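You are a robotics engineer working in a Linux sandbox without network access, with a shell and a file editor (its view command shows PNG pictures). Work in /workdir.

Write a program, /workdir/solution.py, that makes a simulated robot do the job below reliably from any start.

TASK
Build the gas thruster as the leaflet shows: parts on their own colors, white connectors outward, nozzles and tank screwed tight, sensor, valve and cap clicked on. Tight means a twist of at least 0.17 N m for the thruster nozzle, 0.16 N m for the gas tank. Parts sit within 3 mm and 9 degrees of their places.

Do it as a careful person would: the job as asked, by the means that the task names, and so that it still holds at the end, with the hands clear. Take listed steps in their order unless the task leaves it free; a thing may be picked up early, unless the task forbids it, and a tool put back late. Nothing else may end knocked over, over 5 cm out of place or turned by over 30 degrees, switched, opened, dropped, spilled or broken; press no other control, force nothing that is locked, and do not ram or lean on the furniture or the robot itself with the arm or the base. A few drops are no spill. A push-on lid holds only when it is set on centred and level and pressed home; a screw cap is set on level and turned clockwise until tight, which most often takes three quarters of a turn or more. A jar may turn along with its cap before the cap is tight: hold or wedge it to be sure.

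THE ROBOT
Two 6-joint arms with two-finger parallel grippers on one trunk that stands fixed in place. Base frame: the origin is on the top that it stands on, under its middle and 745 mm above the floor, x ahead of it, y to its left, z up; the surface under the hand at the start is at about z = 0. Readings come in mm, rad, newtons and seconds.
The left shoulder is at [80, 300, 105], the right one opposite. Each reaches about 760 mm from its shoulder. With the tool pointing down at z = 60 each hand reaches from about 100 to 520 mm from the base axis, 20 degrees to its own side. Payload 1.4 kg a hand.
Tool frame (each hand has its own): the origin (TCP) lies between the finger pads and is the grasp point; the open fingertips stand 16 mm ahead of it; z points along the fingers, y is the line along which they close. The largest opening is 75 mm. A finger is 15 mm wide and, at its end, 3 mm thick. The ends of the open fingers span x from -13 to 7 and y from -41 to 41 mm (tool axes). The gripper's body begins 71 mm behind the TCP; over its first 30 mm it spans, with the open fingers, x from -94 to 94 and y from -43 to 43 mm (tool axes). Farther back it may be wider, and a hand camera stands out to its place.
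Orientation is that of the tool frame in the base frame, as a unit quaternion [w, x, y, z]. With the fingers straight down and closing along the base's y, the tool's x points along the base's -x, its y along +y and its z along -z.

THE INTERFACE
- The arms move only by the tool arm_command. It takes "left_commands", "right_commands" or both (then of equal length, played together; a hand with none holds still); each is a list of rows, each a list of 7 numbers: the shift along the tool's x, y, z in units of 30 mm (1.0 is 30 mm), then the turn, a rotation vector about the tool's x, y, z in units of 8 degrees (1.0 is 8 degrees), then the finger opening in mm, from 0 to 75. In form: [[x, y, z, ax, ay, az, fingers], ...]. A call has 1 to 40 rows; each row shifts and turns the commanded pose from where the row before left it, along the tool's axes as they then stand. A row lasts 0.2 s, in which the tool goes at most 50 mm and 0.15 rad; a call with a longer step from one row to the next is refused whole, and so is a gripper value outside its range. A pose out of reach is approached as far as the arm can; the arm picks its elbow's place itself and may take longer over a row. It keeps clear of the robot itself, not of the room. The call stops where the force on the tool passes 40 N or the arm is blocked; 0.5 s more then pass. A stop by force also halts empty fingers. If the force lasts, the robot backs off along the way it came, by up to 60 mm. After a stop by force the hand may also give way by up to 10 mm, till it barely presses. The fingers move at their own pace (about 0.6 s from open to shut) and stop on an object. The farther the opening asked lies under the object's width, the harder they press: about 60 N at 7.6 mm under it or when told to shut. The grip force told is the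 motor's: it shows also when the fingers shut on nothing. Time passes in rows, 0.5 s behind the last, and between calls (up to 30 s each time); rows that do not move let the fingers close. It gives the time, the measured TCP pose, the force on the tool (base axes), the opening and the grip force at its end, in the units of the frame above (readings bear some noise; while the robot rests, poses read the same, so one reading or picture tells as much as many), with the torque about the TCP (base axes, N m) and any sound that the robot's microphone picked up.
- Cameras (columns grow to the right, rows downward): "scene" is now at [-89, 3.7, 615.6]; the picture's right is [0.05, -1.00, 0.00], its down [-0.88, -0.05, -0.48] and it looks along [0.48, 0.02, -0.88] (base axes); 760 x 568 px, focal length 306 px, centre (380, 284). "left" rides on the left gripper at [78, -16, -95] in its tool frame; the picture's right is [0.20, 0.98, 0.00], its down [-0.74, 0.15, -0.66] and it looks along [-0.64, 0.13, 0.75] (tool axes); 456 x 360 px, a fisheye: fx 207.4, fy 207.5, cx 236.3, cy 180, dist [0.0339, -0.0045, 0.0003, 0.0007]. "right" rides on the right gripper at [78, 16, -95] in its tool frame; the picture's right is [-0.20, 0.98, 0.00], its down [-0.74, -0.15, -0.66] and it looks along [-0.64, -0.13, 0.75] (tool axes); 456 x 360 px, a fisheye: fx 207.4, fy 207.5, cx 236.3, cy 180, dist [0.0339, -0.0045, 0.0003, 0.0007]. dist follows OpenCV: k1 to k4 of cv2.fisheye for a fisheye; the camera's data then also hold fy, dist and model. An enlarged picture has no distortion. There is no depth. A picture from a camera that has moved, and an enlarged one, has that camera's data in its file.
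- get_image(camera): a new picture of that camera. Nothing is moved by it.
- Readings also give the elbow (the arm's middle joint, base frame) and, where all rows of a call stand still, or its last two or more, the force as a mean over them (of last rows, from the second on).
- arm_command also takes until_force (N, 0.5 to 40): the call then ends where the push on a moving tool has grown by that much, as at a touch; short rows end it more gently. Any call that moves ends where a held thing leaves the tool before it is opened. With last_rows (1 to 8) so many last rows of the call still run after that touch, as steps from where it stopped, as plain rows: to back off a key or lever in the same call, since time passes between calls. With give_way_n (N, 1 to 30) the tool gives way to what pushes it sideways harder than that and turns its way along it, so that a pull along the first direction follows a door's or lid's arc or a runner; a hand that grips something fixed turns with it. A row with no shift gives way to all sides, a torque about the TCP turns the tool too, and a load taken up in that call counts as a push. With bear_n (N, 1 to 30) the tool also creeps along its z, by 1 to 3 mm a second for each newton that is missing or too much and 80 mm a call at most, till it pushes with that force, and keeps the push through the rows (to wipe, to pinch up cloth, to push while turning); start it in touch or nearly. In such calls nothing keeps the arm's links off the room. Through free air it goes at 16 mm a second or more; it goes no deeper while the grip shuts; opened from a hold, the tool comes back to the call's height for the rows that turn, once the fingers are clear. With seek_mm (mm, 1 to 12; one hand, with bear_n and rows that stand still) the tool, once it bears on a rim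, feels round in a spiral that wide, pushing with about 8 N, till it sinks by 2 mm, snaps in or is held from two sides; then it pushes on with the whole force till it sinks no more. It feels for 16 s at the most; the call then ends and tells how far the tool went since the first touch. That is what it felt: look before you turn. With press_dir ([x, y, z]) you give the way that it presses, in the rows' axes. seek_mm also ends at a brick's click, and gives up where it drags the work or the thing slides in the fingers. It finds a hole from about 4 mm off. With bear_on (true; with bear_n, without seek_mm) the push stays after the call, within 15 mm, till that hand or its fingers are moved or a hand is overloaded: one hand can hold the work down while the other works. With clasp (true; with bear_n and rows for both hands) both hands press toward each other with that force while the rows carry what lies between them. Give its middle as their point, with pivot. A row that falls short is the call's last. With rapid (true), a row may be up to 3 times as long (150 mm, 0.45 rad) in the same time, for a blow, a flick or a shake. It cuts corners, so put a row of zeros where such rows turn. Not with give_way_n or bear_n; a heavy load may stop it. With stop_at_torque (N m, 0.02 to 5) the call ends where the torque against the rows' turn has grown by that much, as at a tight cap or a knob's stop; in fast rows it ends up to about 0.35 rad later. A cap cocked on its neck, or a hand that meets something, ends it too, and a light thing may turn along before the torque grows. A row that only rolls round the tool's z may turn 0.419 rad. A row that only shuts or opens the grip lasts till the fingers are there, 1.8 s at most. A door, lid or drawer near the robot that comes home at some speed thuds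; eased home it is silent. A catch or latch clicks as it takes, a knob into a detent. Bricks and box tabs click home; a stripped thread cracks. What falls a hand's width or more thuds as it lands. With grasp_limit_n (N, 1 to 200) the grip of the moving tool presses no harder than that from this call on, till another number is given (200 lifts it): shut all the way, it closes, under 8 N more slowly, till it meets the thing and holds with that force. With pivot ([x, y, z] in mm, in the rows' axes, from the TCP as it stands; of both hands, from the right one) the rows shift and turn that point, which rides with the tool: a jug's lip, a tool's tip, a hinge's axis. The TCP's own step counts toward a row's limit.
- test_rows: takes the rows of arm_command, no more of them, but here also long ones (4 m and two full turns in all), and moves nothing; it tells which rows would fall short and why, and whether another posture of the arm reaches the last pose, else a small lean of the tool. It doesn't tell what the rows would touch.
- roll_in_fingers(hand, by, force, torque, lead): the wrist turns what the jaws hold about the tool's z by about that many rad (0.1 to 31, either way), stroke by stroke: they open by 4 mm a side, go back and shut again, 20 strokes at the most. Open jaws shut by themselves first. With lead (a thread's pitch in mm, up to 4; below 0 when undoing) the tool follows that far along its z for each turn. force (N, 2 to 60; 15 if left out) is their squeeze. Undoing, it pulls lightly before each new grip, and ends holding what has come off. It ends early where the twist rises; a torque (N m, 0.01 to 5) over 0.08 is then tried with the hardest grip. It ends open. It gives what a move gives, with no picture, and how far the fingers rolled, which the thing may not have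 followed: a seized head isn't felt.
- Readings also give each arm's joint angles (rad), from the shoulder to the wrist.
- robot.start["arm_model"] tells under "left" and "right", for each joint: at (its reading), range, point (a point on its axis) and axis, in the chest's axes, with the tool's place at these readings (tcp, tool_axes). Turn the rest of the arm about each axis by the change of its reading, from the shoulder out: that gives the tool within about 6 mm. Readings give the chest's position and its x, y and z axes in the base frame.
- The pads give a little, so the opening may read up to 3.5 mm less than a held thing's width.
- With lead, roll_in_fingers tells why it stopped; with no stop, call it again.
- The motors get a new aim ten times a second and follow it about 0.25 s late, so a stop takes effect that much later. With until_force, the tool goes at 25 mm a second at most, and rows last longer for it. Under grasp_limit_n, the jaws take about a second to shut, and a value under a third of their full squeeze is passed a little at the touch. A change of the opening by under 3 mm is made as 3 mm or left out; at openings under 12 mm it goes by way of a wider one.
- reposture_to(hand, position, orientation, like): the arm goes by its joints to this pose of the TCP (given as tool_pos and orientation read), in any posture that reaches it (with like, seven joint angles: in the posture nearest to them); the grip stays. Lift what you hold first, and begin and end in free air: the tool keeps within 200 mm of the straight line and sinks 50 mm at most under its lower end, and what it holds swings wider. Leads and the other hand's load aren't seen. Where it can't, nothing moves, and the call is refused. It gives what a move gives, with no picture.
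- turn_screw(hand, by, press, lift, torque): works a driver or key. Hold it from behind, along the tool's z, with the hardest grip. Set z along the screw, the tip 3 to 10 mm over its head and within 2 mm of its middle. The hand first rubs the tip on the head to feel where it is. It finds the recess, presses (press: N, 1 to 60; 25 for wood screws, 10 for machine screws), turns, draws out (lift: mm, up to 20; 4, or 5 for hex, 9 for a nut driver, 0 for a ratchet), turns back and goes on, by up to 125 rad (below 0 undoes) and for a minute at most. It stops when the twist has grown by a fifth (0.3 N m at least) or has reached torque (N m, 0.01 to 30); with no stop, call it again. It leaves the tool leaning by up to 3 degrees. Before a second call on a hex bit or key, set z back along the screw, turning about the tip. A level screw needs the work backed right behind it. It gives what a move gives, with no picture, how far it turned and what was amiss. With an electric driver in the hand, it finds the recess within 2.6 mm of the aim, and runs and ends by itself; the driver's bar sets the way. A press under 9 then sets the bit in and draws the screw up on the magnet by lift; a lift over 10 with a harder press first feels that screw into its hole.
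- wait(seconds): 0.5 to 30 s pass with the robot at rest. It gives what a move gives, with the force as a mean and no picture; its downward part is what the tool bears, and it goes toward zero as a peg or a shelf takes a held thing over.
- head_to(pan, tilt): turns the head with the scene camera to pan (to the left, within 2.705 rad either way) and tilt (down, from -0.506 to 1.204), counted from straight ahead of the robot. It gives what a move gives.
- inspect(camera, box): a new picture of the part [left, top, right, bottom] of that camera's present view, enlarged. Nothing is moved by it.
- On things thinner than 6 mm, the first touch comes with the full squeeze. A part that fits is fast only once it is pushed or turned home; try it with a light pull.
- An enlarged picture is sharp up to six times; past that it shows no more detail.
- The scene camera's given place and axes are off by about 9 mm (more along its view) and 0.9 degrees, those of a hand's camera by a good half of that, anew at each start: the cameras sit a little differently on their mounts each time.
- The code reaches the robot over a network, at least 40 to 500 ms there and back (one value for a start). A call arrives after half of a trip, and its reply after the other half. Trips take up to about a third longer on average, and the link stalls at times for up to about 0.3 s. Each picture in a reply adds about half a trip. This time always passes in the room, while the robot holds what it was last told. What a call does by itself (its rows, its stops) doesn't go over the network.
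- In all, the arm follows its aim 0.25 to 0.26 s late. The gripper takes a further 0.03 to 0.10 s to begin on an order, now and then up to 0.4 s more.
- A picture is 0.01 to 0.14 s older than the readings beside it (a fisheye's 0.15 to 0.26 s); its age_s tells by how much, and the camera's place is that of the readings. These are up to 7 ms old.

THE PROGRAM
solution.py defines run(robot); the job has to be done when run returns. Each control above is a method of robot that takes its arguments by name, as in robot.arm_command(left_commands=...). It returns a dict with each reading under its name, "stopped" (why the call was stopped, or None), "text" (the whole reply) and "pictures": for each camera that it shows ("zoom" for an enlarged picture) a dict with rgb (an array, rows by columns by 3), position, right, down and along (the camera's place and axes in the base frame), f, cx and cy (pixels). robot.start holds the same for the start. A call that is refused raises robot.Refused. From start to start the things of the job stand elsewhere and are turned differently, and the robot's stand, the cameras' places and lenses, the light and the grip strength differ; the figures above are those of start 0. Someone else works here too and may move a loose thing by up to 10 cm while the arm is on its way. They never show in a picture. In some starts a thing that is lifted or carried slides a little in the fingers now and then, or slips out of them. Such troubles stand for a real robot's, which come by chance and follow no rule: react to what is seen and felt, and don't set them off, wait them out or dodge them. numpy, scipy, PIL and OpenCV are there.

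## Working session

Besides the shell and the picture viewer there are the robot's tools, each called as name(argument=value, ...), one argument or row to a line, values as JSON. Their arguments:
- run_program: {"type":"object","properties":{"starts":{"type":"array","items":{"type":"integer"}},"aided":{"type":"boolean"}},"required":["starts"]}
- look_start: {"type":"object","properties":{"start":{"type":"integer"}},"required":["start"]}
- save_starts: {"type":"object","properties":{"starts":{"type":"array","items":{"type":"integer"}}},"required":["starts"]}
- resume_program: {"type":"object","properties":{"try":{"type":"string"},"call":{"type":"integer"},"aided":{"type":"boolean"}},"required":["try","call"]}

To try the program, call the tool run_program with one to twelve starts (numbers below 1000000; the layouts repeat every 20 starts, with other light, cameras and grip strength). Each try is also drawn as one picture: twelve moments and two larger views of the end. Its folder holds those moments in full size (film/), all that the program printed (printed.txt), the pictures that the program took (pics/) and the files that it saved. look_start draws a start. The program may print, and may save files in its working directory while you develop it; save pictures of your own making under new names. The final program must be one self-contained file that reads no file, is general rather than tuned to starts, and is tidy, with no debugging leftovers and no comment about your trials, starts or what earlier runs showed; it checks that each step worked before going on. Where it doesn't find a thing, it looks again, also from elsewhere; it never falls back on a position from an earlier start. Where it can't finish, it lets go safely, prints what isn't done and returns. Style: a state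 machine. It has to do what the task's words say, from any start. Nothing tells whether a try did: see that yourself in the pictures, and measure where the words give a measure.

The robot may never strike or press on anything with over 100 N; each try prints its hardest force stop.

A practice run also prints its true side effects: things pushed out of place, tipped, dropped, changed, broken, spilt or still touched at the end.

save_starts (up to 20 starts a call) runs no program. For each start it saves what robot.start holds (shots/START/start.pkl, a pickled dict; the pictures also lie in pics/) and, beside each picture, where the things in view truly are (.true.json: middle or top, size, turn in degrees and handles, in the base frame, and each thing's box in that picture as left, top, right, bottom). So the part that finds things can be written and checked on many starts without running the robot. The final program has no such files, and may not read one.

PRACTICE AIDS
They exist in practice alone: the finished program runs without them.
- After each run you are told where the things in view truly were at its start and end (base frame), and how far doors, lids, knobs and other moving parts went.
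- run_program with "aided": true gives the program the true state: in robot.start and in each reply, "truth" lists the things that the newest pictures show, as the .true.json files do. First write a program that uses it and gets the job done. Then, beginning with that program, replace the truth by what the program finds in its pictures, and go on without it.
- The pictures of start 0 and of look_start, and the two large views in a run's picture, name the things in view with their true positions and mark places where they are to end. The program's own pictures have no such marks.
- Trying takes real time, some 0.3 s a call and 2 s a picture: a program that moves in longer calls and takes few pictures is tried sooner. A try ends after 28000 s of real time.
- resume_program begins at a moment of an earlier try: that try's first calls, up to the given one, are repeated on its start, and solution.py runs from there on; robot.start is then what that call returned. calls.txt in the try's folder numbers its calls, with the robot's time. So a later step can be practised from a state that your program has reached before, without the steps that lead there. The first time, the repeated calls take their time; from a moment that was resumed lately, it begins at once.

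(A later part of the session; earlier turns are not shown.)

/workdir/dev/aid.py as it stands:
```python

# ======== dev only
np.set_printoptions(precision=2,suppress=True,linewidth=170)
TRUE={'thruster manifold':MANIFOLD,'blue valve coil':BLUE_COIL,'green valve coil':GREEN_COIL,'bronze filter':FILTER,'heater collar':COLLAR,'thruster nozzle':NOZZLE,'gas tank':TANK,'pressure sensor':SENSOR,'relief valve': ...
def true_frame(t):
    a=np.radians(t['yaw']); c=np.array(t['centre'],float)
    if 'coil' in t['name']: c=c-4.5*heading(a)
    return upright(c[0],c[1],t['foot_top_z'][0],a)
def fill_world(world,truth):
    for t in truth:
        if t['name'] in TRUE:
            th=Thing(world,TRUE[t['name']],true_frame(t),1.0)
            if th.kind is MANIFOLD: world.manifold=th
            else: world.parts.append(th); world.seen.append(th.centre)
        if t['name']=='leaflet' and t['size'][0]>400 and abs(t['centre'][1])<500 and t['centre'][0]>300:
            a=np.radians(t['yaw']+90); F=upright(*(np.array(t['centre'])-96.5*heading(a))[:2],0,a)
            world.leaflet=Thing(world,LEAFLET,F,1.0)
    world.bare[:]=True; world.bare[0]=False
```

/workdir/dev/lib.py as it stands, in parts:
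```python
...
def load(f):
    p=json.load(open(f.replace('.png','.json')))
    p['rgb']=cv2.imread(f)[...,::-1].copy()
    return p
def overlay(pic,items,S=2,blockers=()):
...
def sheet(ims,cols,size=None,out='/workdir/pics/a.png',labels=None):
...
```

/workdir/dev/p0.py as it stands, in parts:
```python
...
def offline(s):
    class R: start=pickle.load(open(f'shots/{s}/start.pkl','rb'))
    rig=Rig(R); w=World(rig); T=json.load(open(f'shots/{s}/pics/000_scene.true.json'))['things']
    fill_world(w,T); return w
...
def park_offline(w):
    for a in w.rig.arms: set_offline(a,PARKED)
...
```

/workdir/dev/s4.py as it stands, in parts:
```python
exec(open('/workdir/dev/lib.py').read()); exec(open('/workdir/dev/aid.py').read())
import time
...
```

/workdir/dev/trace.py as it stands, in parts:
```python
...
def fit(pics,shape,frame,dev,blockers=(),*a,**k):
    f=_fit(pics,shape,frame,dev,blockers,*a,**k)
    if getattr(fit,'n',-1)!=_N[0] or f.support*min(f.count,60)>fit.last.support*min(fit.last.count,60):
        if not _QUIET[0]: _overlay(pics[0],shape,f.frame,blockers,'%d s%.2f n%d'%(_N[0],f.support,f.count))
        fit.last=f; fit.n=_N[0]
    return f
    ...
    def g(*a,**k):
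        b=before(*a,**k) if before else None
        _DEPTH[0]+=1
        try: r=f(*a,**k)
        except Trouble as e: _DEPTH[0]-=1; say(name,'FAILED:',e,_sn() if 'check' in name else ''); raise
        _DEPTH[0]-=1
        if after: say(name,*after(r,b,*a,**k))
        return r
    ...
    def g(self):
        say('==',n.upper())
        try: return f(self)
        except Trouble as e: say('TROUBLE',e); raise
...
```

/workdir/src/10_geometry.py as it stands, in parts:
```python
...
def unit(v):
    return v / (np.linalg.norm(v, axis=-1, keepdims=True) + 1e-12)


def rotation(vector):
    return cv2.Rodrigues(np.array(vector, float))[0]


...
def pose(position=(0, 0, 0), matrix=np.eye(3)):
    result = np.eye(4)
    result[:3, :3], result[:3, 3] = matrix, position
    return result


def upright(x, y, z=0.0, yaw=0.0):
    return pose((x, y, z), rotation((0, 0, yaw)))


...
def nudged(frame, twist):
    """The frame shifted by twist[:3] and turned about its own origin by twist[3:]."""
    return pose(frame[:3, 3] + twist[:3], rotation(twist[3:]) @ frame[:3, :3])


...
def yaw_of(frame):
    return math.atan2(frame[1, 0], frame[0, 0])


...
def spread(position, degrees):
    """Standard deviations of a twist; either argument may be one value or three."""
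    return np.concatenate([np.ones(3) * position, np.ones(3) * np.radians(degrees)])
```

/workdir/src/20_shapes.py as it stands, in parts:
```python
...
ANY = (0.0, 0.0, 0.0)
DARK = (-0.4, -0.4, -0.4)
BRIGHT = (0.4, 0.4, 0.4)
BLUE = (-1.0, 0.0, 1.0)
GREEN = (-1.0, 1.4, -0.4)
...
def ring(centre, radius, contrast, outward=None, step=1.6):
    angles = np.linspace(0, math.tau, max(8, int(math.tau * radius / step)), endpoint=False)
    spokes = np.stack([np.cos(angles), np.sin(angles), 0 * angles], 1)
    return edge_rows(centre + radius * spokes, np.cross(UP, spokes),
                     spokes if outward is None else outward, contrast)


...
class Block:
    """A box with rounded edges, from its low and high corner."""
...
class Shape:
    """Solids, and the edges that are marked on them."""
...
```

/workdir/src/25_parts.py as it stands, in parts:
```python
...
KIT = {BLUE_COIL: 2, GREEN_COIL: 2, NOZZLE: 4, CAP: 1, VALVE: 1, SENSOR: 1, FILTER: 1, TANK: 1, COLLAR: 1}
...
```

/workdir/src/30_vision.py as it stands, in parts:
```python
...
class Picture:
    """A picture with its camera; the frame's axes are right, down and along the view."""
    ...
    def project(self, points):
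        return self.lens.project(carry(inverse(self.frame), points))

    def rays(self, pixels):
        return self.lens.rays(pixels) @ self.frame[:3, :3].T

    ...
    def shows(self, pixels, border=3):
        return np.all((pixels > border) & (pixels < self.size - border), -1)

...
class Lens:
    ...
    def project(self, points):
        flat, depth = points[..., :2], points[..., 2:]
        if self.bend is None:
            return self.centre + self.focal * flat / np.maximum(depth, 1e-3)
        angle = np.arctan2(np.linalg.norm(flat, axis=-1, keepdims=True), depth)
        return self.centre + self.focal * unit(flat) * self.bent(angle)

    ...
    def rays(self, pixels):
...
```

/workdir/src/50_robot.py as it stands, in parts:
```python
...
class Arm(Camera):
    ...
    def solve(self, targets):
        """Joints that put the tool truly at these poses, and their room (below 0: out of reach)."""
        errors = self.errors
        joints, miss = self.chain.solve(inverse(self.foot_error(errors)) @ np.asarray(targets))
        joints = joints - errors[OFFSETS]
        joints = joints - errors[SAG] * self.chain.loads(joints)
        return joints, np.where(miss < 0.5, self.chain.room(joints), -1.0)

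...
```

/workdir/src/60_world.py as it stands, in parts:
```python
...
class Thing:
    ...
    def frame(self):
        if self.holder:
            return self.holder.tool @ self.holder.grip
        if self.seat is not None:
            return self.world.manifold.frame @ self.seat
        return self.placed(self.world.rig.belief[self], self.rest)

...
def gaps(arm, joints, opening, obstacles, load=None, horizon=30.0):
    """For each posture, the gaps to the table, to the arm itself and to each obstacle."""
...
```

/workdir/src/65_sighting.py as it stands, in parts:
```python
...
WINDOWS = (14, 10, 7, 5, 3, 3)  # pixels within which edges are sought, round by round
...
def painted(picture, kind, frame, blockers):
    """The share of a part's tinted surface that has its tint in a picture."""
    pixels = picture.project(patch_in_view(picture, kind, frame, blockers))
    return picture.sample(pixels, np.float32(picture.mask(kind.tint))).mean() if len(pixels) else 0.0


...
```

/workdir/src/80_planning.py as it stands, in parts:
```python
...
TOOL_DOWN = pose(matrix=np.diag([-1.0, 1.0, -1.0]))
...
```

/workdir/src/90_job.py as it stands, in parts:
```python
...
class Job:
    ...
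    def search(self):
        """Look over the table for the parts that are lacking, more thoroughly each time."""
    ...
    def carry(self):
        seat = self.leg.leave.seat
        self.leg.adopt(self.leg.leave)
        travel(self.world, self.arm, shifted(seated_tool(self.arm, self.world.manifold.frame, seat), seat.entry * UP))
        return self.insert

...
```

```bash
cd /workdir; ls runs/024_start58/pics | wc -l; ls runs/024_start58/pics | sed -n 1,200p | grep png | tr '\n' ' '; echo; ls runs/024_start58/t_* | wc -l; ls runs/024_start58/t_* | sed 's/.*t_//' | tr '\n' ' '; echo; cat runs/024_start58/pics/040_zoom.json; echo; python3 -c "
import json,glob
f=sorted(glob.glob('runs/024_start58/t_*'))[39]; print(f); print(json.load(open(f)))"; for d in runs/0*; do echo -n "$d:$(ls $d/t_* 2>/dev/null | wc -l) "; done
```

```text
164
000_left.png 000_right.png 000_scene.png 001_scene.png 002_scene.png 003_zoom.png 004_zoom.png 005_zoom.png 006_zoom.png 007_zoom.png 008_zoom.png 010_zoom.png 011_zoom.png 012_zoom.png 013_zoom.png 014_zoom.png 015_zoom.png 016_zoom.png 018_zoom.png 019_zoom.png 020_zoom.png 021_zoom.png 022_zoom.png 024_zoom.png 030_zoom.png 031_zoom.png 032_zoom.png 033_zoom.png 037_zoom.png 041_zoom.png 044_zoom.png 048_zoom.png 052_zoom.png 055_zoom.png 059_zoom.png 062_zoom.png 069_zoom.png 083_zoom.png 085_zoom.png 086_zoom.png 104_zoom.png 105_zoom.png 110_zoom.png 123_zoom.png 125_zoom.png 126_zoom.png 145_zoom.png 146_zoom.png 151_zoom.png 160_zoom.png 173_zoom.png 183_zoom.png 184_zoom.png 186_zoom.png 187_zoom.png 188_zoom.png 189_zoom.png 190_zoom.png 191_zoom.png 192_zoom.png 193_zoom.png 194_zoom.png 195_zoom.png 196_zoom.png 197_zoom.png 198_zoom.png 200_zoom.png 203_zoom.png 204_zoom.png 205_zoom.png 206_zoom.png 207_zoom.png 208_zoom.png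 214_zoom.png 220_zoom.png 221_zoom.png 225_zoom.png 234_zoom.png 236_zoom.png 237_zoom.png 254_zoom.png 255_zoom.png 
79
0001.json 0002.json 0003.json 0004.json 0005.json 0006.json 0007.json 0008.json 0009.json 0010.json 0011.json 0012.json 0013.json 0014.json 0015.json 0016.json 0017.json 0018.json 0019.json 0020.json 0021.json 0026.json 0027.json 0028.json 0029.json 0032.json 0035.json 0038.json 0041.json 0044.json 0047.json 0050.json 0053.json 0058.json 0070.json 0072.json 0073.json 0087.json 0088.json 0092.json 0103.json 0105.json 0106.json 0122.json 0123.json 0127.json 0134.json 0146.json 0155.json 0156.json 0157.json 0158.json 0159.json 0160.json 0161.json 0162.json 0163.json 0164.json 0165.json 0166.json 0167.json 0168.json 0169.json 0170.json 0173.json 0174.json 0175.json 0176.json 0177.json 0178.json 0183.json 0188.json 0189.json 0192.json 0201.json 0203.json 0204.json 0219.json 0220.json 

runs/024_start58/t_0092.json
[{'name': 'thruster manifold', 'centre': [495.0, -248.0, 24.0], 'size': [160.0, 130.0, 47.0], 'yaw': -136.0, 'tilt': 0, 'foot_top_z': [0.0, 47.0]}, {'name': 'blue valve coil', 'centre': [501.0, -89.0, 12.0], 'size': [33.0, 24.0, 24.0], 'yaw': 49.0, 'tilt': 0, 'foot_top_z': [0.0, 24.0]}, {'name': 'blue valve coil', 'centre': [273.0, -81.0, 12.0], 'size': [33.0, 24.0, 24.0], 'yaw': 22.0, 'tilt': 0, 'foot_top_z': [0.0, 24.0]}, {'name': 'green valve coil', 'centre': [416.0, -263.0, 26.0], 'size': [33.0, 24.0, 24.0], 'yaw': -137.0, 'tilt': 0, 'foot_top_z': [14.0, 38.0]}, {'name': 'green valve coil', 'centre': [615.0, -195.0, 12.0], 'size': [33.0, 24.0, 24.0], 'yaw': -87.0, 'tilt': 0, 'foot_top_z': [0.0, 24.0]}, {'name': 'bronze filter', 'centre': [362.0, -25.0, 18.0], 'size': [12.0, 12.0, 36.0], 'yaw': 179.0, 'tilt': 0, 'foot_top_z': [0.0, 36.0]}, {'name':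 'heater collar', 'centre': [524.0, -465.0, 14.0], 'size': [56.0, 56.0, 28.0], 'yaw': 100.0, 'tilt': 0, 'foot_top_z': [0.0, 28.0]}, {'name': 'thruster nozzle', 'centre': [401.0, -381.0, 17.0], 'size': [24.0, 24.0, 34.0], 'yaw': -173.0, 'tilt': 0, 'foot_top_z': [0.0, 34.0]}, {'name': 'thruster nozzle', 'centre': [356.0, 159.0, 17.0], 'size': [24.0, 24.0, 34.0], 'yaw': -174.0, 'tilt': 0, 'foot_top_z': [0.0, 34.0]}, {'name': 'thruster nozzle', 'centre': [204.0, -74.0, 17.0], 'size': [24.0, 24.0, 34.0], 'yaw': 125.0, 'tilt': 0, 'foot_top_z': [0.0, 34.0]}, {'name': 'thruster nozzle', 'centre': [361.0, -341.0, 17.0], 'size': [24.0, 24.0, 34.0], 'yaw': -37.0, 'tilt': 0, 'foot_top_z': [0.0, 34.0]}, {'name': 'gas tank', 'centre': [730.0, -325.0, 49.0], 'size': [56.0, 56.0, 98.0], 'yaw': -113.0, 'tilt': 0, 'foot_top_z': [0.0, 98.0]}, {'name': 'pressure sensor', 'centre': [432.0, -35.0, 17.0], 'size': [18.0, 18.0, 33.0], 'yaw': -162.0, 'tilt': 0, 'foot_top_z': [0.0, 33.0]}, {'name': 'relief valve', 'centre': [322.0, -59.0, 14.0], 'size': [18.0, 18.0, 28.0], 'yaw': -91.0, 'tilt': 0, 'foot_top_z': [0.0, 28.0]}, {'name': 'fill port cap', 'centre': [650.0, -397.0, 10.0], 'size': [18.0, 18.0, 19.0], 'yaw': -109.0, 'tilt': 0, 'foot_top_z': [0.0, 19.0]}, {'name': 'leaflet', 'centre': [607.0, -1.0, 133.0], 'size': [420.0, 193.0, 265.0], 'yaw': -45.0, 'tilt': 0, 'foot_top_z': [0.0, 265.0]}]
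runs/002_start0:0 runs/003_start0:0 runs/004_start0:0 runs/005_start0:0 runs/006_start0:0 runs/006_start12:0 runs/006_start26:0 runs/007_start0:0 runs/008_start0:0 runs/009_start0:0 runs/010_start2:0 runs/011_start2:0 runs/012_start10:0 runs/012_start2:0 runs/013_start0:0 runs/014_start14:0 runs/014_start16:0 runs/014_start7:0 runs/015_start16:0 runs/015_start2:0 runs/015_start7:0 runs/016_start7:0 runs/017_start16:0 runs/017_start7:0 runs/018_start0:113 runs/018_start12:136 runs/019_start14:71 runs/019_start17:89 runs/019_start20:75 runs/019_start6:73 runs/019_start7:77 runs/019_start8:75 runs/020_start10:63 runs/020_start9:97 runs/021_start1:134 runs/021_start3:160 runs/021_start4:133 runs/022_start22:0 runs/022_start23:0 runs/022_start25:0 runs/022_start26:0 runs/022_start30:0 runs/022_start31:0 runs/022_start32:0 runs/022_start33:0 runs/022_start35:0 runs/022_start36:0 runs/022_start38:0 runs/022_start39:0 runs/023_start42:17 runs/023_start47:118 runs/024_start42:129 runs/024_start43:327 runs/024_start44:117 runs/024_start46:368 runs/024_start50:32 runs/024_start52:173 runs/024_start56:314 runs/024_start58:79 runs/025_start50:0 cat: runs/024_start58/pics/040_zoom.json: No such file or directory
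```

```bash
cd /workdir; grep -v '^\S* \S*  *\*' runs/024_start58/log.txt | cut -c1-200 | sed -n 1,150p
```

```text
[0 0s] == FIND_KIT
[1 0s] find_leaflet True
[3 0s] find_manifold True s0.91 n361 (array([ 498.19, -231.15,   20.87]), np.float64(-135.0))
[3 0s] == SEARCH
[4 0s]   found scene blue coil(268,-71) m0.97 blue coil(498,-75) m0.96 filter(360,-11) m0.85 nozzle(409,-367) m0.78 nozzle(367,-327) m0.77 sensor(431,-19) m0.69 valve(322,-46) m0.67 nozzle(206,-64) m0
[5 0s]   found scene green coil(618,-171) m0.92 collar(534,-448) m0.89 green coil(421,-465) m0.67 tank(736,-303) m0.66
[6 0s]   found scene blue coil(268,-71) m1.00 green coil(618,-171) m0.94 nozzle(351,173) m0.87 -blue coil -green coil
[7 0s]   found scene nozzle(368,-327) m0.79 green coil(421,-465) m0.70 -nozzle -green coil
[8 0s]   found scene nozzle(351,173) m0.89 -nozzle
[9 0s]   found scene nozzle(204,-64) m0.86 -nozzle
[26 26s]   found scene cap(658,-377) m0.90 tank(736,-303) m0.76 -tank
[27 26s]   found scene nozzle(409,-367) m0.79 -nozzle
[29 26s] == TAKE_STOCK
[29 26s] == CHOOSE
[29 26s] plan_leg 1.2s green coil r tilt0 lev20 spin180 at[ 421. -466.] c1.4 -> r tilt0 lev20 spin180 at[ 423. -244.] c2.3 SEAT
[29 26s] == LEARN_ARM
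[32 34s] check r manifold s0.91 n394 moved [-1.52 -0.86 -0.16] local [-0.06 -0.03 -0.01 -0.04  0.05 -0.02]
[35 40s] check r manifold s0.91 n349 moved [ 3.34 -3.47  0.16] local [ 0.07 -0.07  0.1   0.05  0.02 -0.01]
[38 44s] check r manifold s0.99 n418 moved [0.72 0.48 0.02] local [-0.01  0.07 -0.06 -0.08  0.25  0.01]
[41 47s] check r manifold s0.85 n352 moved [ 0.31 -0.02 -0.  ] local [ 0.49  0.1  -0.26  0.03 -0.03  0.06]
[44 52s] check r manifold s0.89 n368 moved [-0.02 -0.    0.  ] local [ 0.29 -0.42 -0.19  0.   -0.05 -0.17]
[47 56s] check r manifold s0.92 n393 moved [-0.42 -0.36 -0.03] local [ 0.18  0.43  0.02 -0.21  0.06  0.04]
[50 60s] check r manifold s0.88 n359 moved [0.2  0.15 0.03] local [-0.14 -0.69 -0.16 -0.04  0.03 -0.14]
[53 63s] check r manifold s0.88 n349 moved [ 0.06 -0.09 -0.  ] local [-0.12  0.07 -0.07 -0.07  0.03  0.02]
[53 63s] == TAKE_STOCK
[55 67s] == CHOOSE
[55 67s] plan_leg 1.0s green coil r tilt0 lev20 spin180 at[ 424. -469.] c1.5 -> r tilt0 lev20 spin180 at[ 426. -248.] c2.3 SEAT
[55 67s] == FETCH
[58 72s] check r green coil s0.88 n134 moved [-1.35 -0.12 -0.82] local [-0.08 -0.1   0.14 -0.59 -0.03 -0.69]
[67 82s] close_on gap 23.4 grip vs plan [-0.85  0.   -0.49]
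[70 85s] check_load green coil s0.69 n70 gap 23.4 change [ 0.06  0.35 -0.29 -0.23  1.11  0.58]
[70 85s] == CARRY
[71 88s] == INSERT
[72 88s] check_load green coil s0.63 n64 gap 23.4 change [ 0.25  0.2  -0.15 -0.24  0.36 -0.33]
[73 88s] check r manifold s0.93 n184 moved [0.15 0.17 0.  ] local [0.   0.3  0.32 0.02 0.08 0.01]
[79 96s] sink to -7.0 () {'first': 8} calls 2 foot [-0.29 -0.68 23.55] lead [-0.22  1.26 -7.74] F [ 2.5 -0.8  5.9] Tz 0.03
[80 101s] wiggle 7.0 foot [-1.   -0.94 19.1 ] lead [0.94 0.81 1.45]
[83 105s] sink to -7.0 () {} calls 3 foot [ 0.7   0.45 -0.2 ] lead [-0.04  0.25 -6.8 ] F [1.9 0.1 3.5] Tz 0.0
[83 105s] == FASTEN
[86 110s] == VERIFY
[87 110s]  check r manifold s0.95 n301 moved [-0.33 -0.19  0.03] local [-0.05  0.12  0.52  0.12  0.03  0.02]
[88 110s] check_seat s0.89 n119 [ 0.08  0.32 -0.39  0.08 -0.66 -0.51]
[88 110s] == TICK_OFF
[88 110s] == TAKE_STOCK
[89 113s] == CHOOSE
[89 113s] plan_leg 1.0s blue coil r tilt18 lev20 spin0 at[501. -79.] c1.7 -> r tilt18 lev20 spin0 at[ 513. -160.] c4.1 SEAT
[89 113s] == FETCH
[92 118s] check r blue coil s0.83 n117 moved [-0.6   0.42  0.02] local [ 0.54  0.5  -0.99  0.24 -0.09  0.01]
[100 126s] close_on gap 23.4 grip vs plan [ 0.37 -0.   -0.71]
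[103 129s] check_load blue coil s0.76 n69 gap 23.4 change [ 0.16  0.18  0.78 -0.05  0.91  0.58]
[103 129s] == CARRY
[104 132s] == INSERT
[105 132s] check_load blue coil s0.82 n74 gap 23.4 change [-0.08 -0.03  0.11 -0.03 -0.12 -0.16]
[106 132s] check r manifold s0.92 n314 moved [ 0.4  -0.31 -0.13] local [ 0.38 -0.25 -0.1   0.13 -0.05 -0.06]
[114 141s] sink to -7.0 () {'first': 8} calls 3 foot [ 0.47 -0.5  22.92] lead [  1.89  -0.4  -10.79] F [4.8 1.  7.7] Tz -0.02
[115 147s] wiggle 7.0 foot [-0.42 -0.08 19.88] lead [ 0.42 -0.07  0.04]
[118 151s] sink to -7.0 () {} calls 3 foot [ 0.65  0.01 -0.66] lead [-0.53 -0.24 -6.33] F [2.7 0.9 4.2] Tz 0.0
[118 151s] == FASTEN
[121 155s] == VERIFY
[122 155s]  check r manifold s0.93 n352 moved [0.38 0.32 0.  ] local [ 0.04  0.   -0.19 -0.   -0.07  0.  ]
[123 155s] check_seat s0.83 n69 [ 0.3   0.64 -0.57  0.04  0.17 -2.02]
[123 155s] == TICK_OFF
[123 155s] == TAKE_STOCK
[124 159s] == CHOOSE
[124 159s] plan_leg 4.6s blue coil r tilt27 lev20 spin270 across at[271. -75.] c4.1 -> r tilt27 lev20 spin270 across at[ 576. -223.] c10.2 SEAT
[124 159s] == FETCH
[127 168s]    lookalike [  0.   0.   0.  -0.  -0. -90.] s0.72 -> 0.85
[127 168s] check r blue coil s0.85 n114 moved [  0.11  -0.67 -90.29] local [-0.12  0.61 -0.71 -0.72  0.27 -0.  ]
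[127 168s] TROUBLE the blue coil lies another way than it seemed
[127 168s] == RECOVER
[130 173s] == TAKE_STOCK
[131 178s] == CHOOSE
[131 178s] plan_leg 0.6s blue coil r tilt27 lev20 spin0 slant at[271. -75.] c5.0 -> r tilt27 lev20 spin0 at[ 576. -223.] c5.7 SEAT
[131 178s] == FETCH
[134 183s] check r blue coil s0.89 n119 moved [-0.1   0.22 -0.16] local [-0.07  0.52 -0.45 -0.33  0.05 -0.16]
[143 192s] close_on gap 23.0 grip vs plan [5.53 0.01 2.03]
[146 195s] check_load FAILED: the blue coil does not sit in the fingers as it should s0.12 n13
[146 195s] TROUBLE the blue coil does not sit in the fingers as it should
[146 195s] == RECOVER
[147 197s] == TAKE_STOCK
[148 201s] == PUT_BACK
[150 209s] TROUBLE the blue coil has left the fingers
[150 209s] == RECOVER
[153 213s] == TAKE_STOCK
[154 216s] == SEARCH
[155 216s]   found scene blue coil(315,-67) LYING m0.87 nozzle(411,-371) m0.82 -valve -nozzle
[156 216s]   found scene blue coil(315,-67) LYING m0.87 -blue coil
[166 216s]   found scene cap(660,-381) m0.90 tank(738,-307) m0.76 -cap -tank
[188 274s]   found scene nozzle(370,-331) m0.82 -nozzle
[188 274s] == TAKE_STOCK
[188 274s] == SEARCH
[189 274s]   found scene valve(317,-35) LYING m0.61
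[189 274s] == TAKE_STOCK
[189 274s] == CHOOSE
[189 274s] plan_leg 4.9s green coil r tilt27 lev20 spin90 across at[ 620. -174.] c6.1 -> r tilt27 lev20 spin90 across at[ 488. -310.] c9.0 SEAT
[189 274s] == FETCH
[192 289s] check r green coil s0.91 n123 moved [ 0.52  0.28 -0.14] local [ 0.74 -0.02 -0.79 -0.08  0.35 -0.14]
[198 296s] close_on gap 32.0 grip vs plan [-0.88  0.   -1.77]
[201 299s] check_load green coil s0.75 n84 gap 32.0 change [-0.46  0.02  0.67 -0.68  0.55 -0.77]
[201 299s] == CARRY
[202 303s] == INSERT
[203 303s] check_load green coil s0.69 n79 gap 32.0 change [ 0.16  0.   -0.27  0.39 -0.21  0.33]
[204 303s] check r manifold s0.87 n346 moved [-0.41 -0.47 -0.03] local [-0.2  -0.55  0.11 -0.16  0.09 -0.05]
[213 314s] sink to -7.0 () {'first': 8} calls 4 foot [ 0.29 -0.54  2.96] lead [-0.22 -0.6  -3.19] F [ 0.3 -0.1  0.8] Tz 0.02
[214 319s] wiggle 7.0 foot [ 0.78 -1.36  0.2 ] lead [-0.77  1.03 -0.27]
[215 320s] sink to -7.0 () {} calls 1 foot [-0.09  1.06 -0.63] lead [-0.73  0.   -6.37] F [4.  1.  7.5] Tz 0.01
[215 320s] == FASTEN
[218 325s] == VERIFY
[219 325s]  check r manifold s0.87 n387 moved [-0.01  0.85  0.06] local [-0.02 -0.13  0.14 -0.18  0.04 -0.01]
[220 325s] check_seat s0.84 n91 [ 0.1  -0.16 -0.48 -0.59 -0.06 -0.71]
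[220 325s] == TICK_OFF
[220 325s] == TAKE_STOCK
[221 328s] == CHOOSE
[221 328s] plan_leg FAILED: no way is found to bring a blue coil to its place 
[221 328s] TROUBLE no way is found to bring a blue coil to its place
[221 328s] == RECOVER
[221 328s] == TAKE_STOCK
[221 328s] == CHOOSE
[221 328s] plan_leg FAILED: no way is found to bring a blue coil to its place 
[221 328s] TROUBLE no way is found to bring a blue coil to its place
[221 328s] == RECOVER
[221 328s] == TAKE_STOCK
[221 328s] == CHOOSE
[221 328s] plan_leg FAILED: no way is found to bring a blue coil to its place 
[221 328s] TROUBLE no way is found to bring a blue coil to its place
[221 328s] == RECOVER
[221 328s] == TAKE_STOCK
[221 328s] == CHOOSE
[221 328s] plan_leg FAILED: no way is found to bring a blue coil to its place 
[221 328s] TROUBLE no way is found to bring a blue coil to its place
[221 328s] == RECOVER
[221 328s] == TAKE_STOCK
[221 328s] == CHOOSE
[221 328s] plan_leg FAILED: no way is found to bring a blue coil to its place 
[221 328s] TROUBLE no way is found to bring a blue coil to its place
[221 328s] == RECOVER
[221 328s] == TAKE_STOCK
[221 328s] == CHOOSE
[221 328s] plan_leg FAILED: no way is found to bring a blue coil to its place 
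[221 328s] TROUBLE no way is found to bring a blue coil to its place
[221 328s] == RECOVER
[221 328s] == TAKE_STOCK
[221 328s] == CHOOSE
[221 328s] plan_leg FAILED: no way is found to bring a blue coil to its place 
[221 328s] TROUBLE no way is found to bring a blue coil to its place
[221 328s] == RECOVER
[221 328s] == TAKE_STOCK
[221 328s] == CHOOSE
[221 328s] plan_leg FAILED: no way is found to bring a blue coil to its place 
[221 328s] TROUBLE no way is found to bring a blue coil to its place
```

```bash
cd /workdir; cat > dev/c0.py <<'EOF'
"""Dataset of coil pictures: (tag, data, camera frame, kind, true frame)"""
exec(open('/workdir/dev/lib.py').read()); exec(open('/workdir/dev/aid.py').read())
import re
out=[]
for d in sorted(glob.glob('runs/0*')):
    ts=sorted(glob.glob(d+'/t_*.json')); ps=[p for p in sorted(glob.glob(d+'/pics/*.png'),key=lambda p:int(os.path.basename(p).split('_')[0])) if '/000_' not in p]
    if not ts or len(ts)!=len(ps) or not os.path.exists(d+'/log.txt'):
        if ts: print('skip',d,len(ts),len(ps))
        continue
    by={int(t[-9:-5]):(t,p) for t,p in zip(ts,ps)}
    for line in open(d+'/log.txt'):
        m=re.match(r'\[(\d+) \S+\s+check [lr] (blue|green) coil',line)
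        if not m or int(m[1]) not in by: continue
        t,p=by[int(m[1])]; data=load(p); pic=Picture(data); ray=pic.rays(pic.size/2)
        c=[x for x in json.load(open(t)) if x['name']==m[2]+' valve coil' and x['foot_top_z'][0]<1 and x['tilt']<5]
        if not c: continue
        x=max(c,key=lambda x:unit(np.array(x['centre'])-pic.eye)@ray); F=true_frame(x); to=unit(carry(F,(0,0,12))-pic.eye)
        if to@ray<np.cos(.2): continue
        cam=nudged(pic.frame,np.r_[0,0,0,np.cross(ray,to)]); pic.frame=cam; k=TRUE[x['name']]
        s,_=search(pic,k.shape,F,15,(),3.0); f=fit([pic],k.shape,s,spread((10,10,10),3),(),WINDOWS)
        out.append((d[5:]+':'+m[1],data,cam,k.name,f.frame,f.support))
print(len(out),np.sort([o[5] for o in out]).round(2))
pickle.dump(out,open('dev/c0.pkl','wb'))
ims=[overlay(Picture(o[1],o[2]),[(TRUE[o[3].replace(' ',' valve ')].shape,o[4])],1) for o in out]
sheet(ims[:96],12,160,labels=[o[0][-8:] for o in out])
EOF
python3 dev/c0.py
```

```text
91 [0.7  0.71 0.73 0.73 0.75 0.77 0.77 0.79 0.79 0.79 0.79 0.8  0.8  0.8  0.81 0.81 0.82 0.82 0.82 0.82 0.83 0.83 0.83 0.83 0.83 0.83 0.83 0.84 0.84 0.84 0.84 0.84 0.84
 0.84 0.84 0.84 0.85 0.85 0.85 0.86 0.86 0.87 0.87 0.87 0.87 0.87 0.87 0.87 0.88 0.88 0.88 0.88 0.88 0.88 0.88 0.88 0.89 0.89 0.89 0.89 0.89 0.89 0.89 0.89 0.89 0.9
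 0.9  0.9  0.9  0.9  0.9  0.9  0.9  0.9  0.91 0.91 0.91 0.91 0.91 0.91 0.91 0.92 0.92 0.92 0.94 0.94 0.95 0.96 0.96 0.97 0.97]
```

View /workdir/pics/a.png

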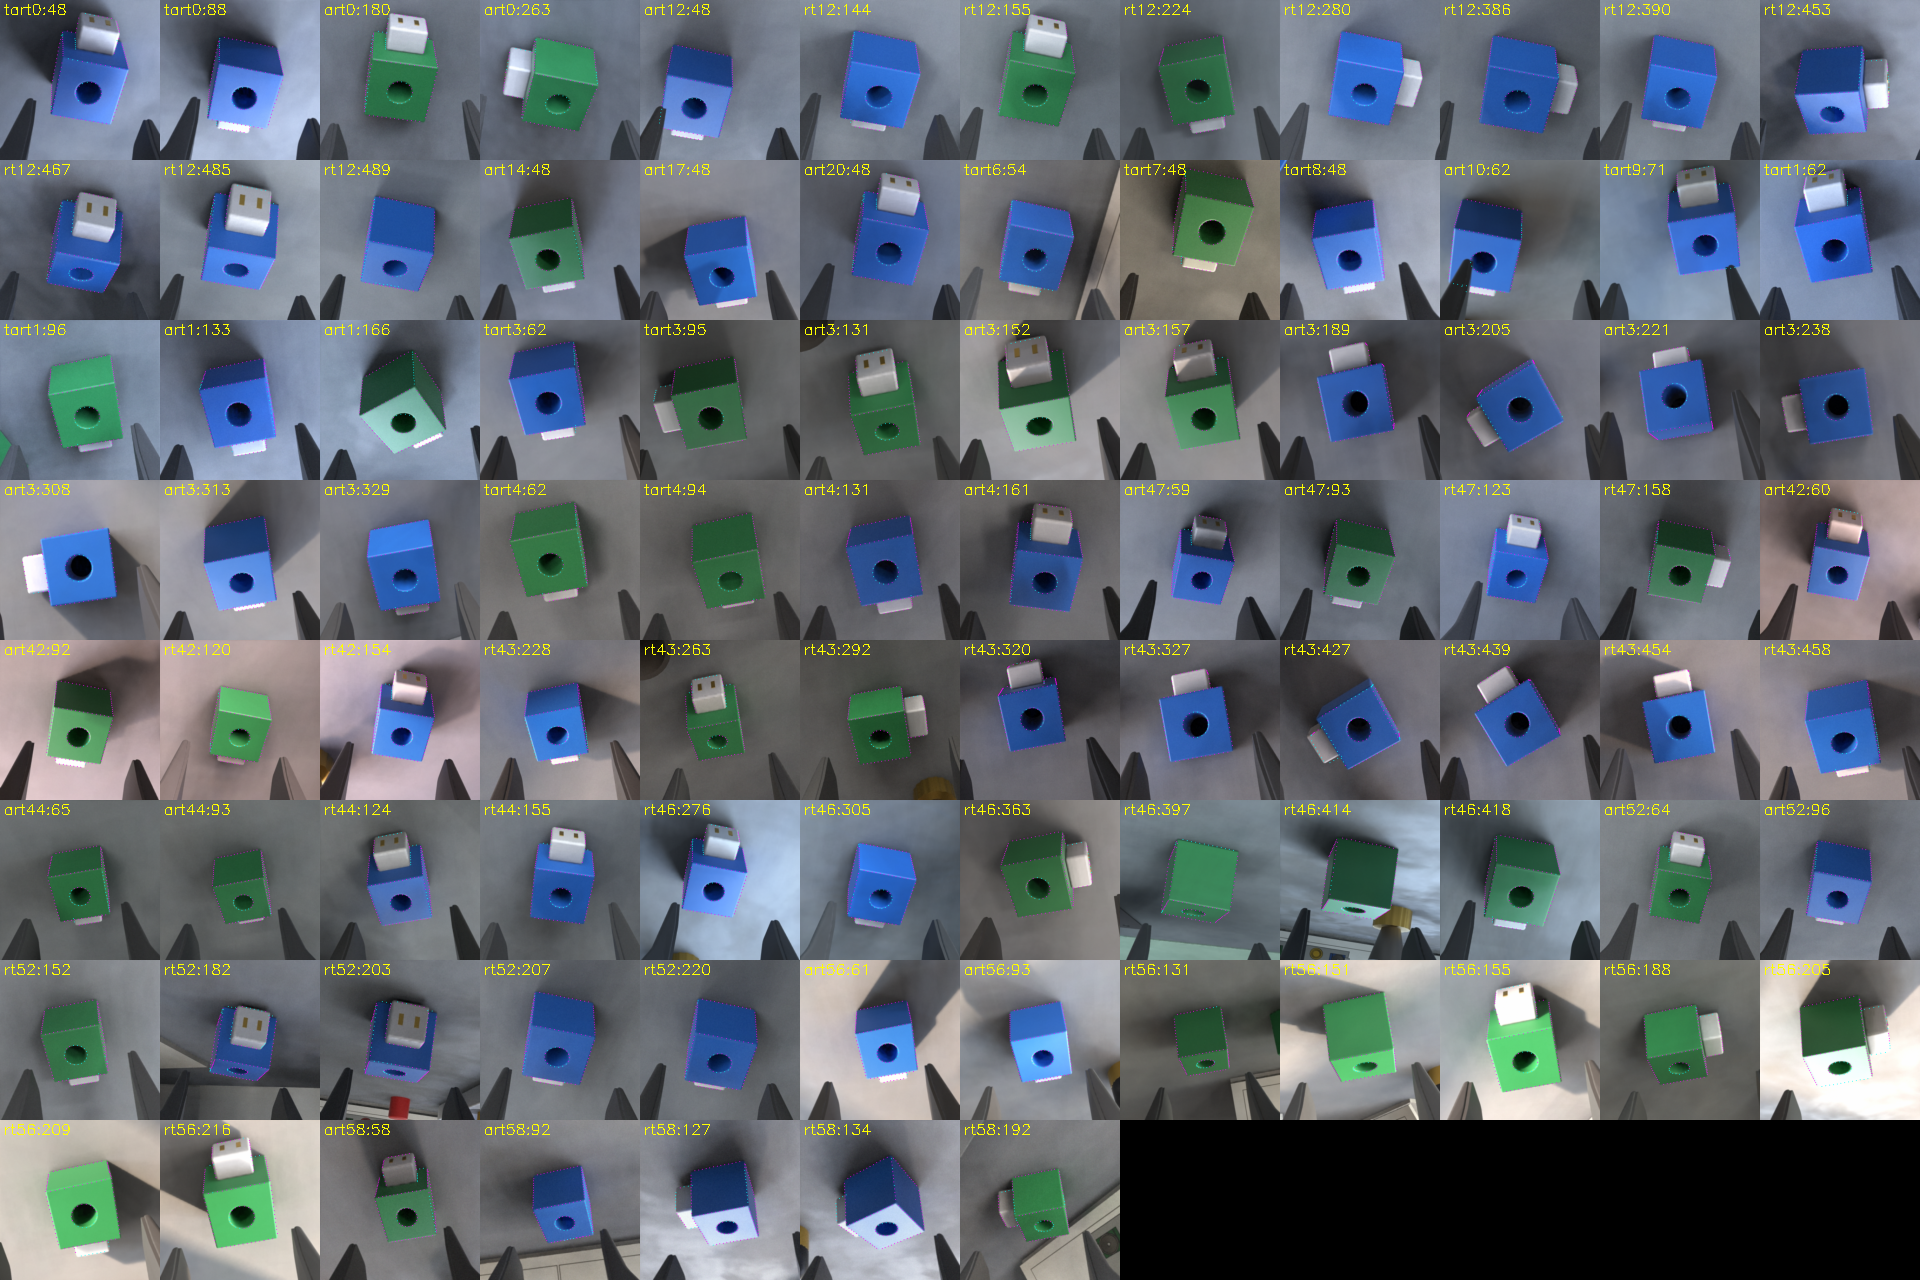

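```bash
cd /workdir; cat > dev/c1.py <<'EOF'
"""head dataset"""
exec(open('/workdir/dev/lib.py').read()); exec(open('/workdir/dev/aid.py').read())
out=[]
def add(tag,data,truth,done):
    pic=Picture(data)
    for x in truth:
        if 'coil' not in x['name'] or x['foot_top_z'][0]>1 or x['tilt']>5: continue
        key=(tag,tuple(x['centre'])); F=true_frame(x); k=TRUE[x['name']]; u=pic.project(F[:3,3])
        if key in done or not pic.shows(u,70): continue
        s,_=search(pic,k.shape,F,35,(),3.0); f=fit([pic],k.shape,s,spread(10,1),(),WINDOWS)
        if f.support<.6 or painted(pic,k,f.frame,[])<.6: continue
        done.add(key); u=np.int32(pic.project(carry(f.frame,(0,0,12)))); a=np.clip(u-130,0,pic.size-260)
        d={**data,'rgb':data['rgb'][a[1]:a[1]+260,a[0]:a[0]+260].copy(),'cx':data['cx']-a[0],'cy':data['cy']-a[1]}
        out.append((tag,d,pic.frame,k.name,f.frame,f.support))
done=set()
for d in sorted(glob.glob('runs/022_*')):
    R=pickle.load(open(d+'/rec.pkl','rb'))
    for v in R['views']:
        for t in v['tiles']: add(d[5:],t['pictures']['zoom'],v['whole']['truth'],done)
for d in sorted(glob.glob('runs/02[34]_*')):
    ts=sorted(glob.glob(d+'/t_*.json')); ps=[p for p in sorted(glob.glob(d+'/pics/*.png'),key=lambda p:int(os.path.basename(p).split('_')[0])) if '/000_' not in p]
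    for t,p in list(zip(ts,ps))[3:24]:
        data=load(p)
        if 'zoom' in p and data['position'][2]>550: add(d[5:],data,json.load(open(t)),done)
print(len(out),np.sort([o[5] for o in out]).round(2))
pickle.dump(out,open('dev/c1.pkl','wb'))
EOF
python3 dev/c1.py
cat > dev/c2.py <<'EOF'
exec(open('/workdir/dev/lib.py').read()); exec(open('/workdir/dev/aid.py').read())
K={k.name:k for k in KIT}; COL={'blue coil':BLUE,'green coil':GREEN}
def shp(colour,c,crease): return Shape([Block((-12, -12, 0), (12, 12, 24), colour, ANY), Block((11, -7, 3), (21, 7, 16), c, crease)],[ring((0, 0, z), 4.7, DARK) for z in (0, 24)])
for name in ('c0','c1'):
  D=pickle.load(open(f'dev/{name}.pkl','rb')); pics=[Picture(o[1],o[2]) for o in D]
  for vn,c,cr in (('BRIGHT',BRIGHT,None),('ANY',ANY,None),('ANY+crease',ANY,ANY)):
    R=[]
    for o,pic in zip(D,pics):
        S=shp(COL[o[3]],c,cr); row=[]
        for q in range(4):
            f=fit([pic],S,o[4]@upright(0,0,0,q*math.pi/2),spread(2,1),(),WINDOWS[2:]); row.append((f.support,f.count,f.count/max(f.support,.01)))
        R.append(row)
    R=np.array(R)
    for lam in (None,.3,.4,.5,.6):
        sc=R[...,0]*100 if lam is None else R[...,1]-lam*R[...,2]
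        m=sc[:,0]-sc[:,1:].max(1); i=np.argsort(m)
        print(name,vn,lam,'wrong',(m<0).sum(),'of',len(m),np.sort(m)[:8].round(1),'med %.1f'%np.median(m),[D[j][0][-8:] for j in i[:4]])
EOF
python3 dev/c2.py
```

```text
75 [0.67 0.77 0.84 0.85 0.86 0.87 0.88 0.89 0.89 0.89 0.9  0.91 0.91 0.91 0.91 0.91 0.91 0.92 0.92 0.92 0.92 0.93 0.93 0.93 0.93 0.94 0.94 0.94 0.94 0.94 0.95 0.95 0.95
 0.95 0.95 0.95 0.95 0.95 0.96 0.96 0.96 0.96 0.96 0.96 0.96 0.96 0.96 0.96 0.97 0.97 0.97 0.97 0.97 0.97 0.97 0.97 0.97 0.97 0.97 0.98 0.98 0.98 0.98 0.99 0.99 0.99
 0.99 1.   1.   1.   1.   1.   1.   1.   1.  ]
c0 BRIGHT None wrong 4 of 91 [-6.8 -4.7 -4.6 -3.5  0.   0.5  1.7  2. ] med 10.8 ['rt58:127', 'rt56:205', 'rt58:134', 'rt58:192']
c0 BRIGHT 0.3 wrong 1 of 91 [-3.8  0.1  2.5  2.7  2.9  3.1  5.   5. ] med 12.8 ['rt56:205', 'rt58:127', 'tart6:54', 'rt46:414']
c0 BRIGHT 0.4 wrong 2 of 91 [-4.4 -1.8  1.2  3.1  3.3  4.5  4.6  5.6] med 13.2 ['rt56:205', 'rt58:127', 'rt58:134', 'rt58:192']
c0 BRIGHT 0.5 wrong 3 of 91 [-5.  -3.8 -0.5  1.1  4.2  5.   5.5  5.9] med 14.0 ['rt56:205', 'rt58:127', 'rt58:134', 'rt58:192']
c0 BRIGHT 0.6 wrong 4 of 91 [-5.7 -5.7 -2.2 -0.8  3.6  4.4  5.   6.2] med 14.2 ['rt58:127', 'rt56:205', 'rt58:134', 'rt58:192']
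c0 ANY None wrong 5 of 91 [-5.3 -3.3 -3.1 -2.6 -0.1  0.   1.1  2. ] med 10.9 ['rt56:205', 'rt58:192', 'rt58:127', 'rt58:134']
c0 ANY 0.3 wrong 1 of 91 [-4.8  2.7  3.9  4.   5.   5.   5.8  5.9] med 12.7 ['rt56:205', 'rt46:414', 'rt12:489', 'rt56:209']
c0 ANY 0.4 wrong 1 of 91 [-5.4  3.7  4.1  4.2  4.5  5.   5.2  7. ] med 13.2 ['rt56:205', 'rt58:192', 'rt58:127', 'rt58:134']
c0 ANY 0.5 wrong 1 of 91 [-5.9  1.7  2.1  2.5  5.5  6.   6.2  6.4] med 13.8 ['rt56:205', 'rt58:192', 'rt58:127', 'rt58:134']
c0 ANY 0.6 wrong 2 of 91 [-6.5 -0.4  0.1  0.8  3.6  5.5  5.7  6.2] med 14.2 ['rt56:205', 'rt58:192', 'rt58:127', 'rt58:134']
c0 ANY+crease None wrong 8 of 91 [-7.  -5.9 -5.1 -4.9 -3.7 -1.8 -1.2 -0.5] med 10.7 ['rt56:205', 'rt58:192', 'rt58:127', 'rt58:134']
c0 ANY+crease 0.3 wrong 1 of 91 [-5.3  3.8  4.   4.8  4.9  5.1  5.2  6.2] med 13.8 ['rt56:205', 'rt58:192', 'rt58:134', 'rt46:414']
c0 ANY+crease 0.4 wrong 1 of 91 [-6.4  1.4  2.   2.5  6.   6.   6.6  6.8] med 14.0 ['rt56:205', 'rt58:192', 'rt58:134', 'rt58:127']
c0 ANY+crease 0.5 wrong 2 of 91 [-7.5 -1.   0.   0.1  3.7  5.   5.   6.4] med 14.5 ['rt56:205', 'rt58:192', 'rt58:134', 'rt58:127']
c0 ANY+crease 0.6 wrong 4 of 91 [-8.5 -3.3 -2.2 -2.   1.4  1.5  3.6  4. ] med 14.6 ['rt56:205', 'rt58:192', 'rt58:127', 'rt58:134']
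c1 BRIGHT None wrong 1 of 75 [-1.7  0.6  2.7  3.2  3.8  4.4  5.2  6.3] med 10.8 ['_start47', '_start56', '_start58', '_start58']
c1 BRIGHT 0.3 wrong 0 of 75 [ 1.8  4.2  5.1  7.6  9.   9.  10.  10.1] med 16.5 ['_start30', '_start25', '_start58', '_start47']
c1 BRIGHT 0.4 wrong 0 of 75 [ 4.8  5.4  5.6  6.1  9.   9.  10.4 10.5] med 16.0 ['_start58', '_start30', '_start25', '_start47']
c1 BRIGHT 0.5 wrong 0 of 75 [ 4.5  4.6  7.   8.9  9.   9.   9.8 10.3] med 15.9 ['_start58', '_start47', '_start25', '_start30']
c1 BRIGHT 0.6 wrong 0 of 75 [3.1 4.2 8.4 8.4 8.9 9.  9.  9. ] med 16.1 ['_start47', '_start58', '_start56', '_start25']
c1 ANY None wrong 3 of 75 [-5.  -0.5 -0.3  0.3  0.4  0.4  2.   2.7] med 9.7 ['_start47', '_start58', '_start38', '_start36']
c1 ANY 0.3 wrong 0 of 75 [1.9 3.5 3.6 4.1 4.7 7.3 7.5 7.9] med 14.1 ['_start30', '_start36', '_start47', '_start58']
c1 ANY 0.4 wrong 0 of 75 [2.2 3.  3.8 4.3 4.6 6.5 6.8 7. ] med 14.3 ['_start47', '_start36', '_start58', '_start30']
c1 ANY 0.5 wrong 0 of 75 [0.7 2.5 3.5 4.5 5.2 5.5 6.4 6.6] med 14.5 ['_start47', '_start36', '_start58', '_start35']
c1 ANY 0.6 wrong 1 of 75 [-0.7  2.   3.2  3.8  4.2  4.4  5.6  5.6] med 14.5 ['_start47', '_start36', '_start58', '_start58']
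c1 ANY+crease None wrong 5 of 75 [-4.9 -1.1 -0.5 -0.3 -0.2  0.4  0.7  1.3] med 10.6 ['_start47', '_start58', '_start36', '_start56']
c1 ANY+crease 0.3 wrong 0 of 75 [ 3.6  5.6  6.4  6.5  6.8  8.6  8.9 10.9] med 16.7 ['_start58', '_start36', '_start47', '_start35']
c1 ANY+crease 0.4 wrong 0 of 75 [3.1 4.6 4.8 6.3 7.3 7.7 9.2 9.4] med 16.6 ['_start58', '_start47', '_start36', '_start35']
c1 ANY+crease 0.5 wrong 0 of 75 [2.7 2.7 4.  5.6 6.1 6.9 7.4 7.8] med 17.0 ['_start58', '_start47', '_start36', '_start58']
c1 ANY+crease 0.6 wrong 0 of 75 [0.9 2.2 3.2 3.9 5.7 5.9 5.9 6.1] med 17.0 ['_start47', '_start58', '_start36', '_start58']
```

```bash
cd /workdir; cat > dev/r0.py <<'EOF'
exec(open('/workdir/dev/p0.py').read().split("if __name__")[0])
w=offline(13); park_offline(w); a=w.rig.arms[1]
for p in w.parts: print(p.kind.name,p.frame[:2,3].round(),np.degrees(yaw_of(p.frame)).round(),np.linalg.norm(p.frame[:3,3]-a.chain.foot).round())
# reach along +x for tool orientation
for level in (20,):
  for tilt,lean,roll in itertools.product((0,27,45,54,63,72,81),(0,),(0,90)):
    R=TOOL_DOWN[:3,:3]
    if roll==0: R=R@rotation((0,-np.radians(tilt),0))
    else: R=R@rotation((0,-np.radians(tilt),0))@rotation((0,0,np.pi/2))
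    d=np.arange(450,800,2.); T=np.array([pose(a.chain.foot+(x,0,level),R)@pose((0,0,-13)) for x in d])
    q,room=a.solve(T); ok=room>0.02
    if ok.any():
        i=np.flatnonzero(ok)[-1]; g=gaps(a,q[i:i+1],40,[])
        print(level,tilt,roll,'z',R[:,2].round(2),'reach',d[i],'q',q[i].round(2),'table gap',g[0,0].round())
    else: print(tilt,roll,'none',R[:,2])
for s in range(20):
    w=offline(s); print(s,sorted([(int(min(np.linalg.norm(p.frame[:3,3]-a.chain.foot) for a in w.rig.arms)),p.kind.name) for p in w.parts])[::-1][:3])
EOF
python3 dev/r0.py
```

```text
blue coil [263. -61.] 77.0 314.0
blue coil [ 315. -113.] -44.0 316.0
green coil [ 548. -406.] 172.0 500.0
green coil [ 752. -427.] 71.0 703.0
filter [294.  89.] 129.0 454.0
collar [ 789. -226.] 66.0 733.0
nozzle [ 395. -394.] -3.0 348.0
nozzle [165. -16.] -149.0 303.0
nozzle [ 342. -282.] 19.0 283.0
nozzle [ 446. -483.] -115.0 427.0
tank [ 614. -548.] -116.0 607.0
sensor [ 297. -318.] -58.0 238.0
valve [422. -68.] -101.0 430.0
cap [385. -98.] 170.0 383.0
20 0 0 z [ 0.  0. -1.] reach 458.0 q [-0.    1.08  0.53  1.51  1.57 -0.  ] table gap 19.0
20 0 90 z [ 0.  0. -1.] reach 500.0 q [-0.09  1.08  0.53  1.51  1.57  1.48] table gap 19.0
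20 27 0 z [ 0.45  0.   -0.89] reach 584.0 q [-0.    1.15  0.42  1.08  1.57 -0.  ] table gap 17.0
20 27 90 z [ 0.45  0.   -0.89] reach 628.0 q [-0.08  1.2   0.4   1.05  1.53  1.5 ] table gap 9.0
20 45 0 z [ 0.71  0.   -0.71] reach 668.0 q [-0.    1.25  0.35  0.72  1.57 -0.  ] table gap 16.0
20 45 90 z [ 0.71  0.   -0.71] reach 704.0 q [-0.08  1.31  0.36  0.66  1.52  1.52] table gap 4.0
20 54 0 z [ 0.81  0.   -0.59] reach 704.0 q [-0.    1.28  0.39  0.49  1.57 -0.  ] table gap -2.0
20 54 90 z [ 0.81  0.   -0.59] reach 734.0 q [-0.07  1.35  0.39  0.43  1.51  1.53] table gap 2.0
20 63 0 z [ 0.89  0.   -0.45] reach 736.0 q [-0.    1.35  0.38  0.28  1.57 -0.  ] table gap -25.0
20 63 90 z [ 0.89  0.   -0.45] reach 758.0 q [-0.07  1.42  0.39  0.2   1.5   1.54] table gap -0.0
20 72 0 z [ 0.95  0.   -0.31] reach 762.0 q [-0.    1.44  0.32  0.09  1.57 -0.  ] table gap -48.0
20 72 90 z [ 0.95  0.   -0.31] reach 774.0 q [-0.07  1.49  0.39 -0.03  1.5   1.55] table gap -3.0
20 81 0 z [ 0.99  0.   -0.16] reach 778.0 q [-0.    1.48  0.39 -0.18  1.57 -0.  ] table gap -69.0
20 81 90 z [ 0.99  0.   -0.16] reach 782.0 q [-0.07  1.58  0.36 -0.24  1.5   1.56] table gap -14.0
0 [(481, 'green coil'), (449, 'sensor'), (409, 'collar')]
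1 [(477, 'nozzle'), (472, 'tank'), (379, 'nozzle')]
2 [(467, 'tank'), (434, 'cap'), (428, 'nozzle')]
3 [(516, 'green coil'), (459, 'nozzle'), (440, 'blue coil')]
4 [(656, 'nozzle'), (611, 'collar'), (458, 'green coil')]
5 [(589, 'collar'), (504, 'green coil'), (470, 'nozzle')]
6 [(435, 'blue coil'), (413, 'tank'), (386, 'sensor')]
7 [(481, 'tank'), (456, 'sensor'), (405, 'blue coil')]
8 [(606, 'collar'), (519, 'tank'), (471, 'nozzle')]
9 [(663, 'tank'), (582, 'nozzle'), (540, 'nozzle')]
10 [(590, 'blue coil'), (569, 'valve'), (455, 'nozzle')]
11 [(599, 'tank'), (471, 'green coil'), (455, 'nozzle')]
12 [(516, 'blue coil'), (455, 'cap'), (340, 'nozzle')]
13 [(732, 'collar'), (703, 'green coil'), (606, 'tank')]
14 [(546, 'tank'), (449, 'collar'), (418, 'blue coil')]
15 [(605, 'green coil'), (559, 'cap'), (557, 'collar')]
16 [(570, 'green coil'), (543, 'green coil'), (475, 'collar')]
17 [(652, 'nozzle'), (555, 'green coil'), (551, 'cap')]
18 [(670, 'tank'), (598, 'cap'), (565, 'green coil')]
19 [(637, 'nozzle'), (603, 'cap'), (513, 'collar')]
```

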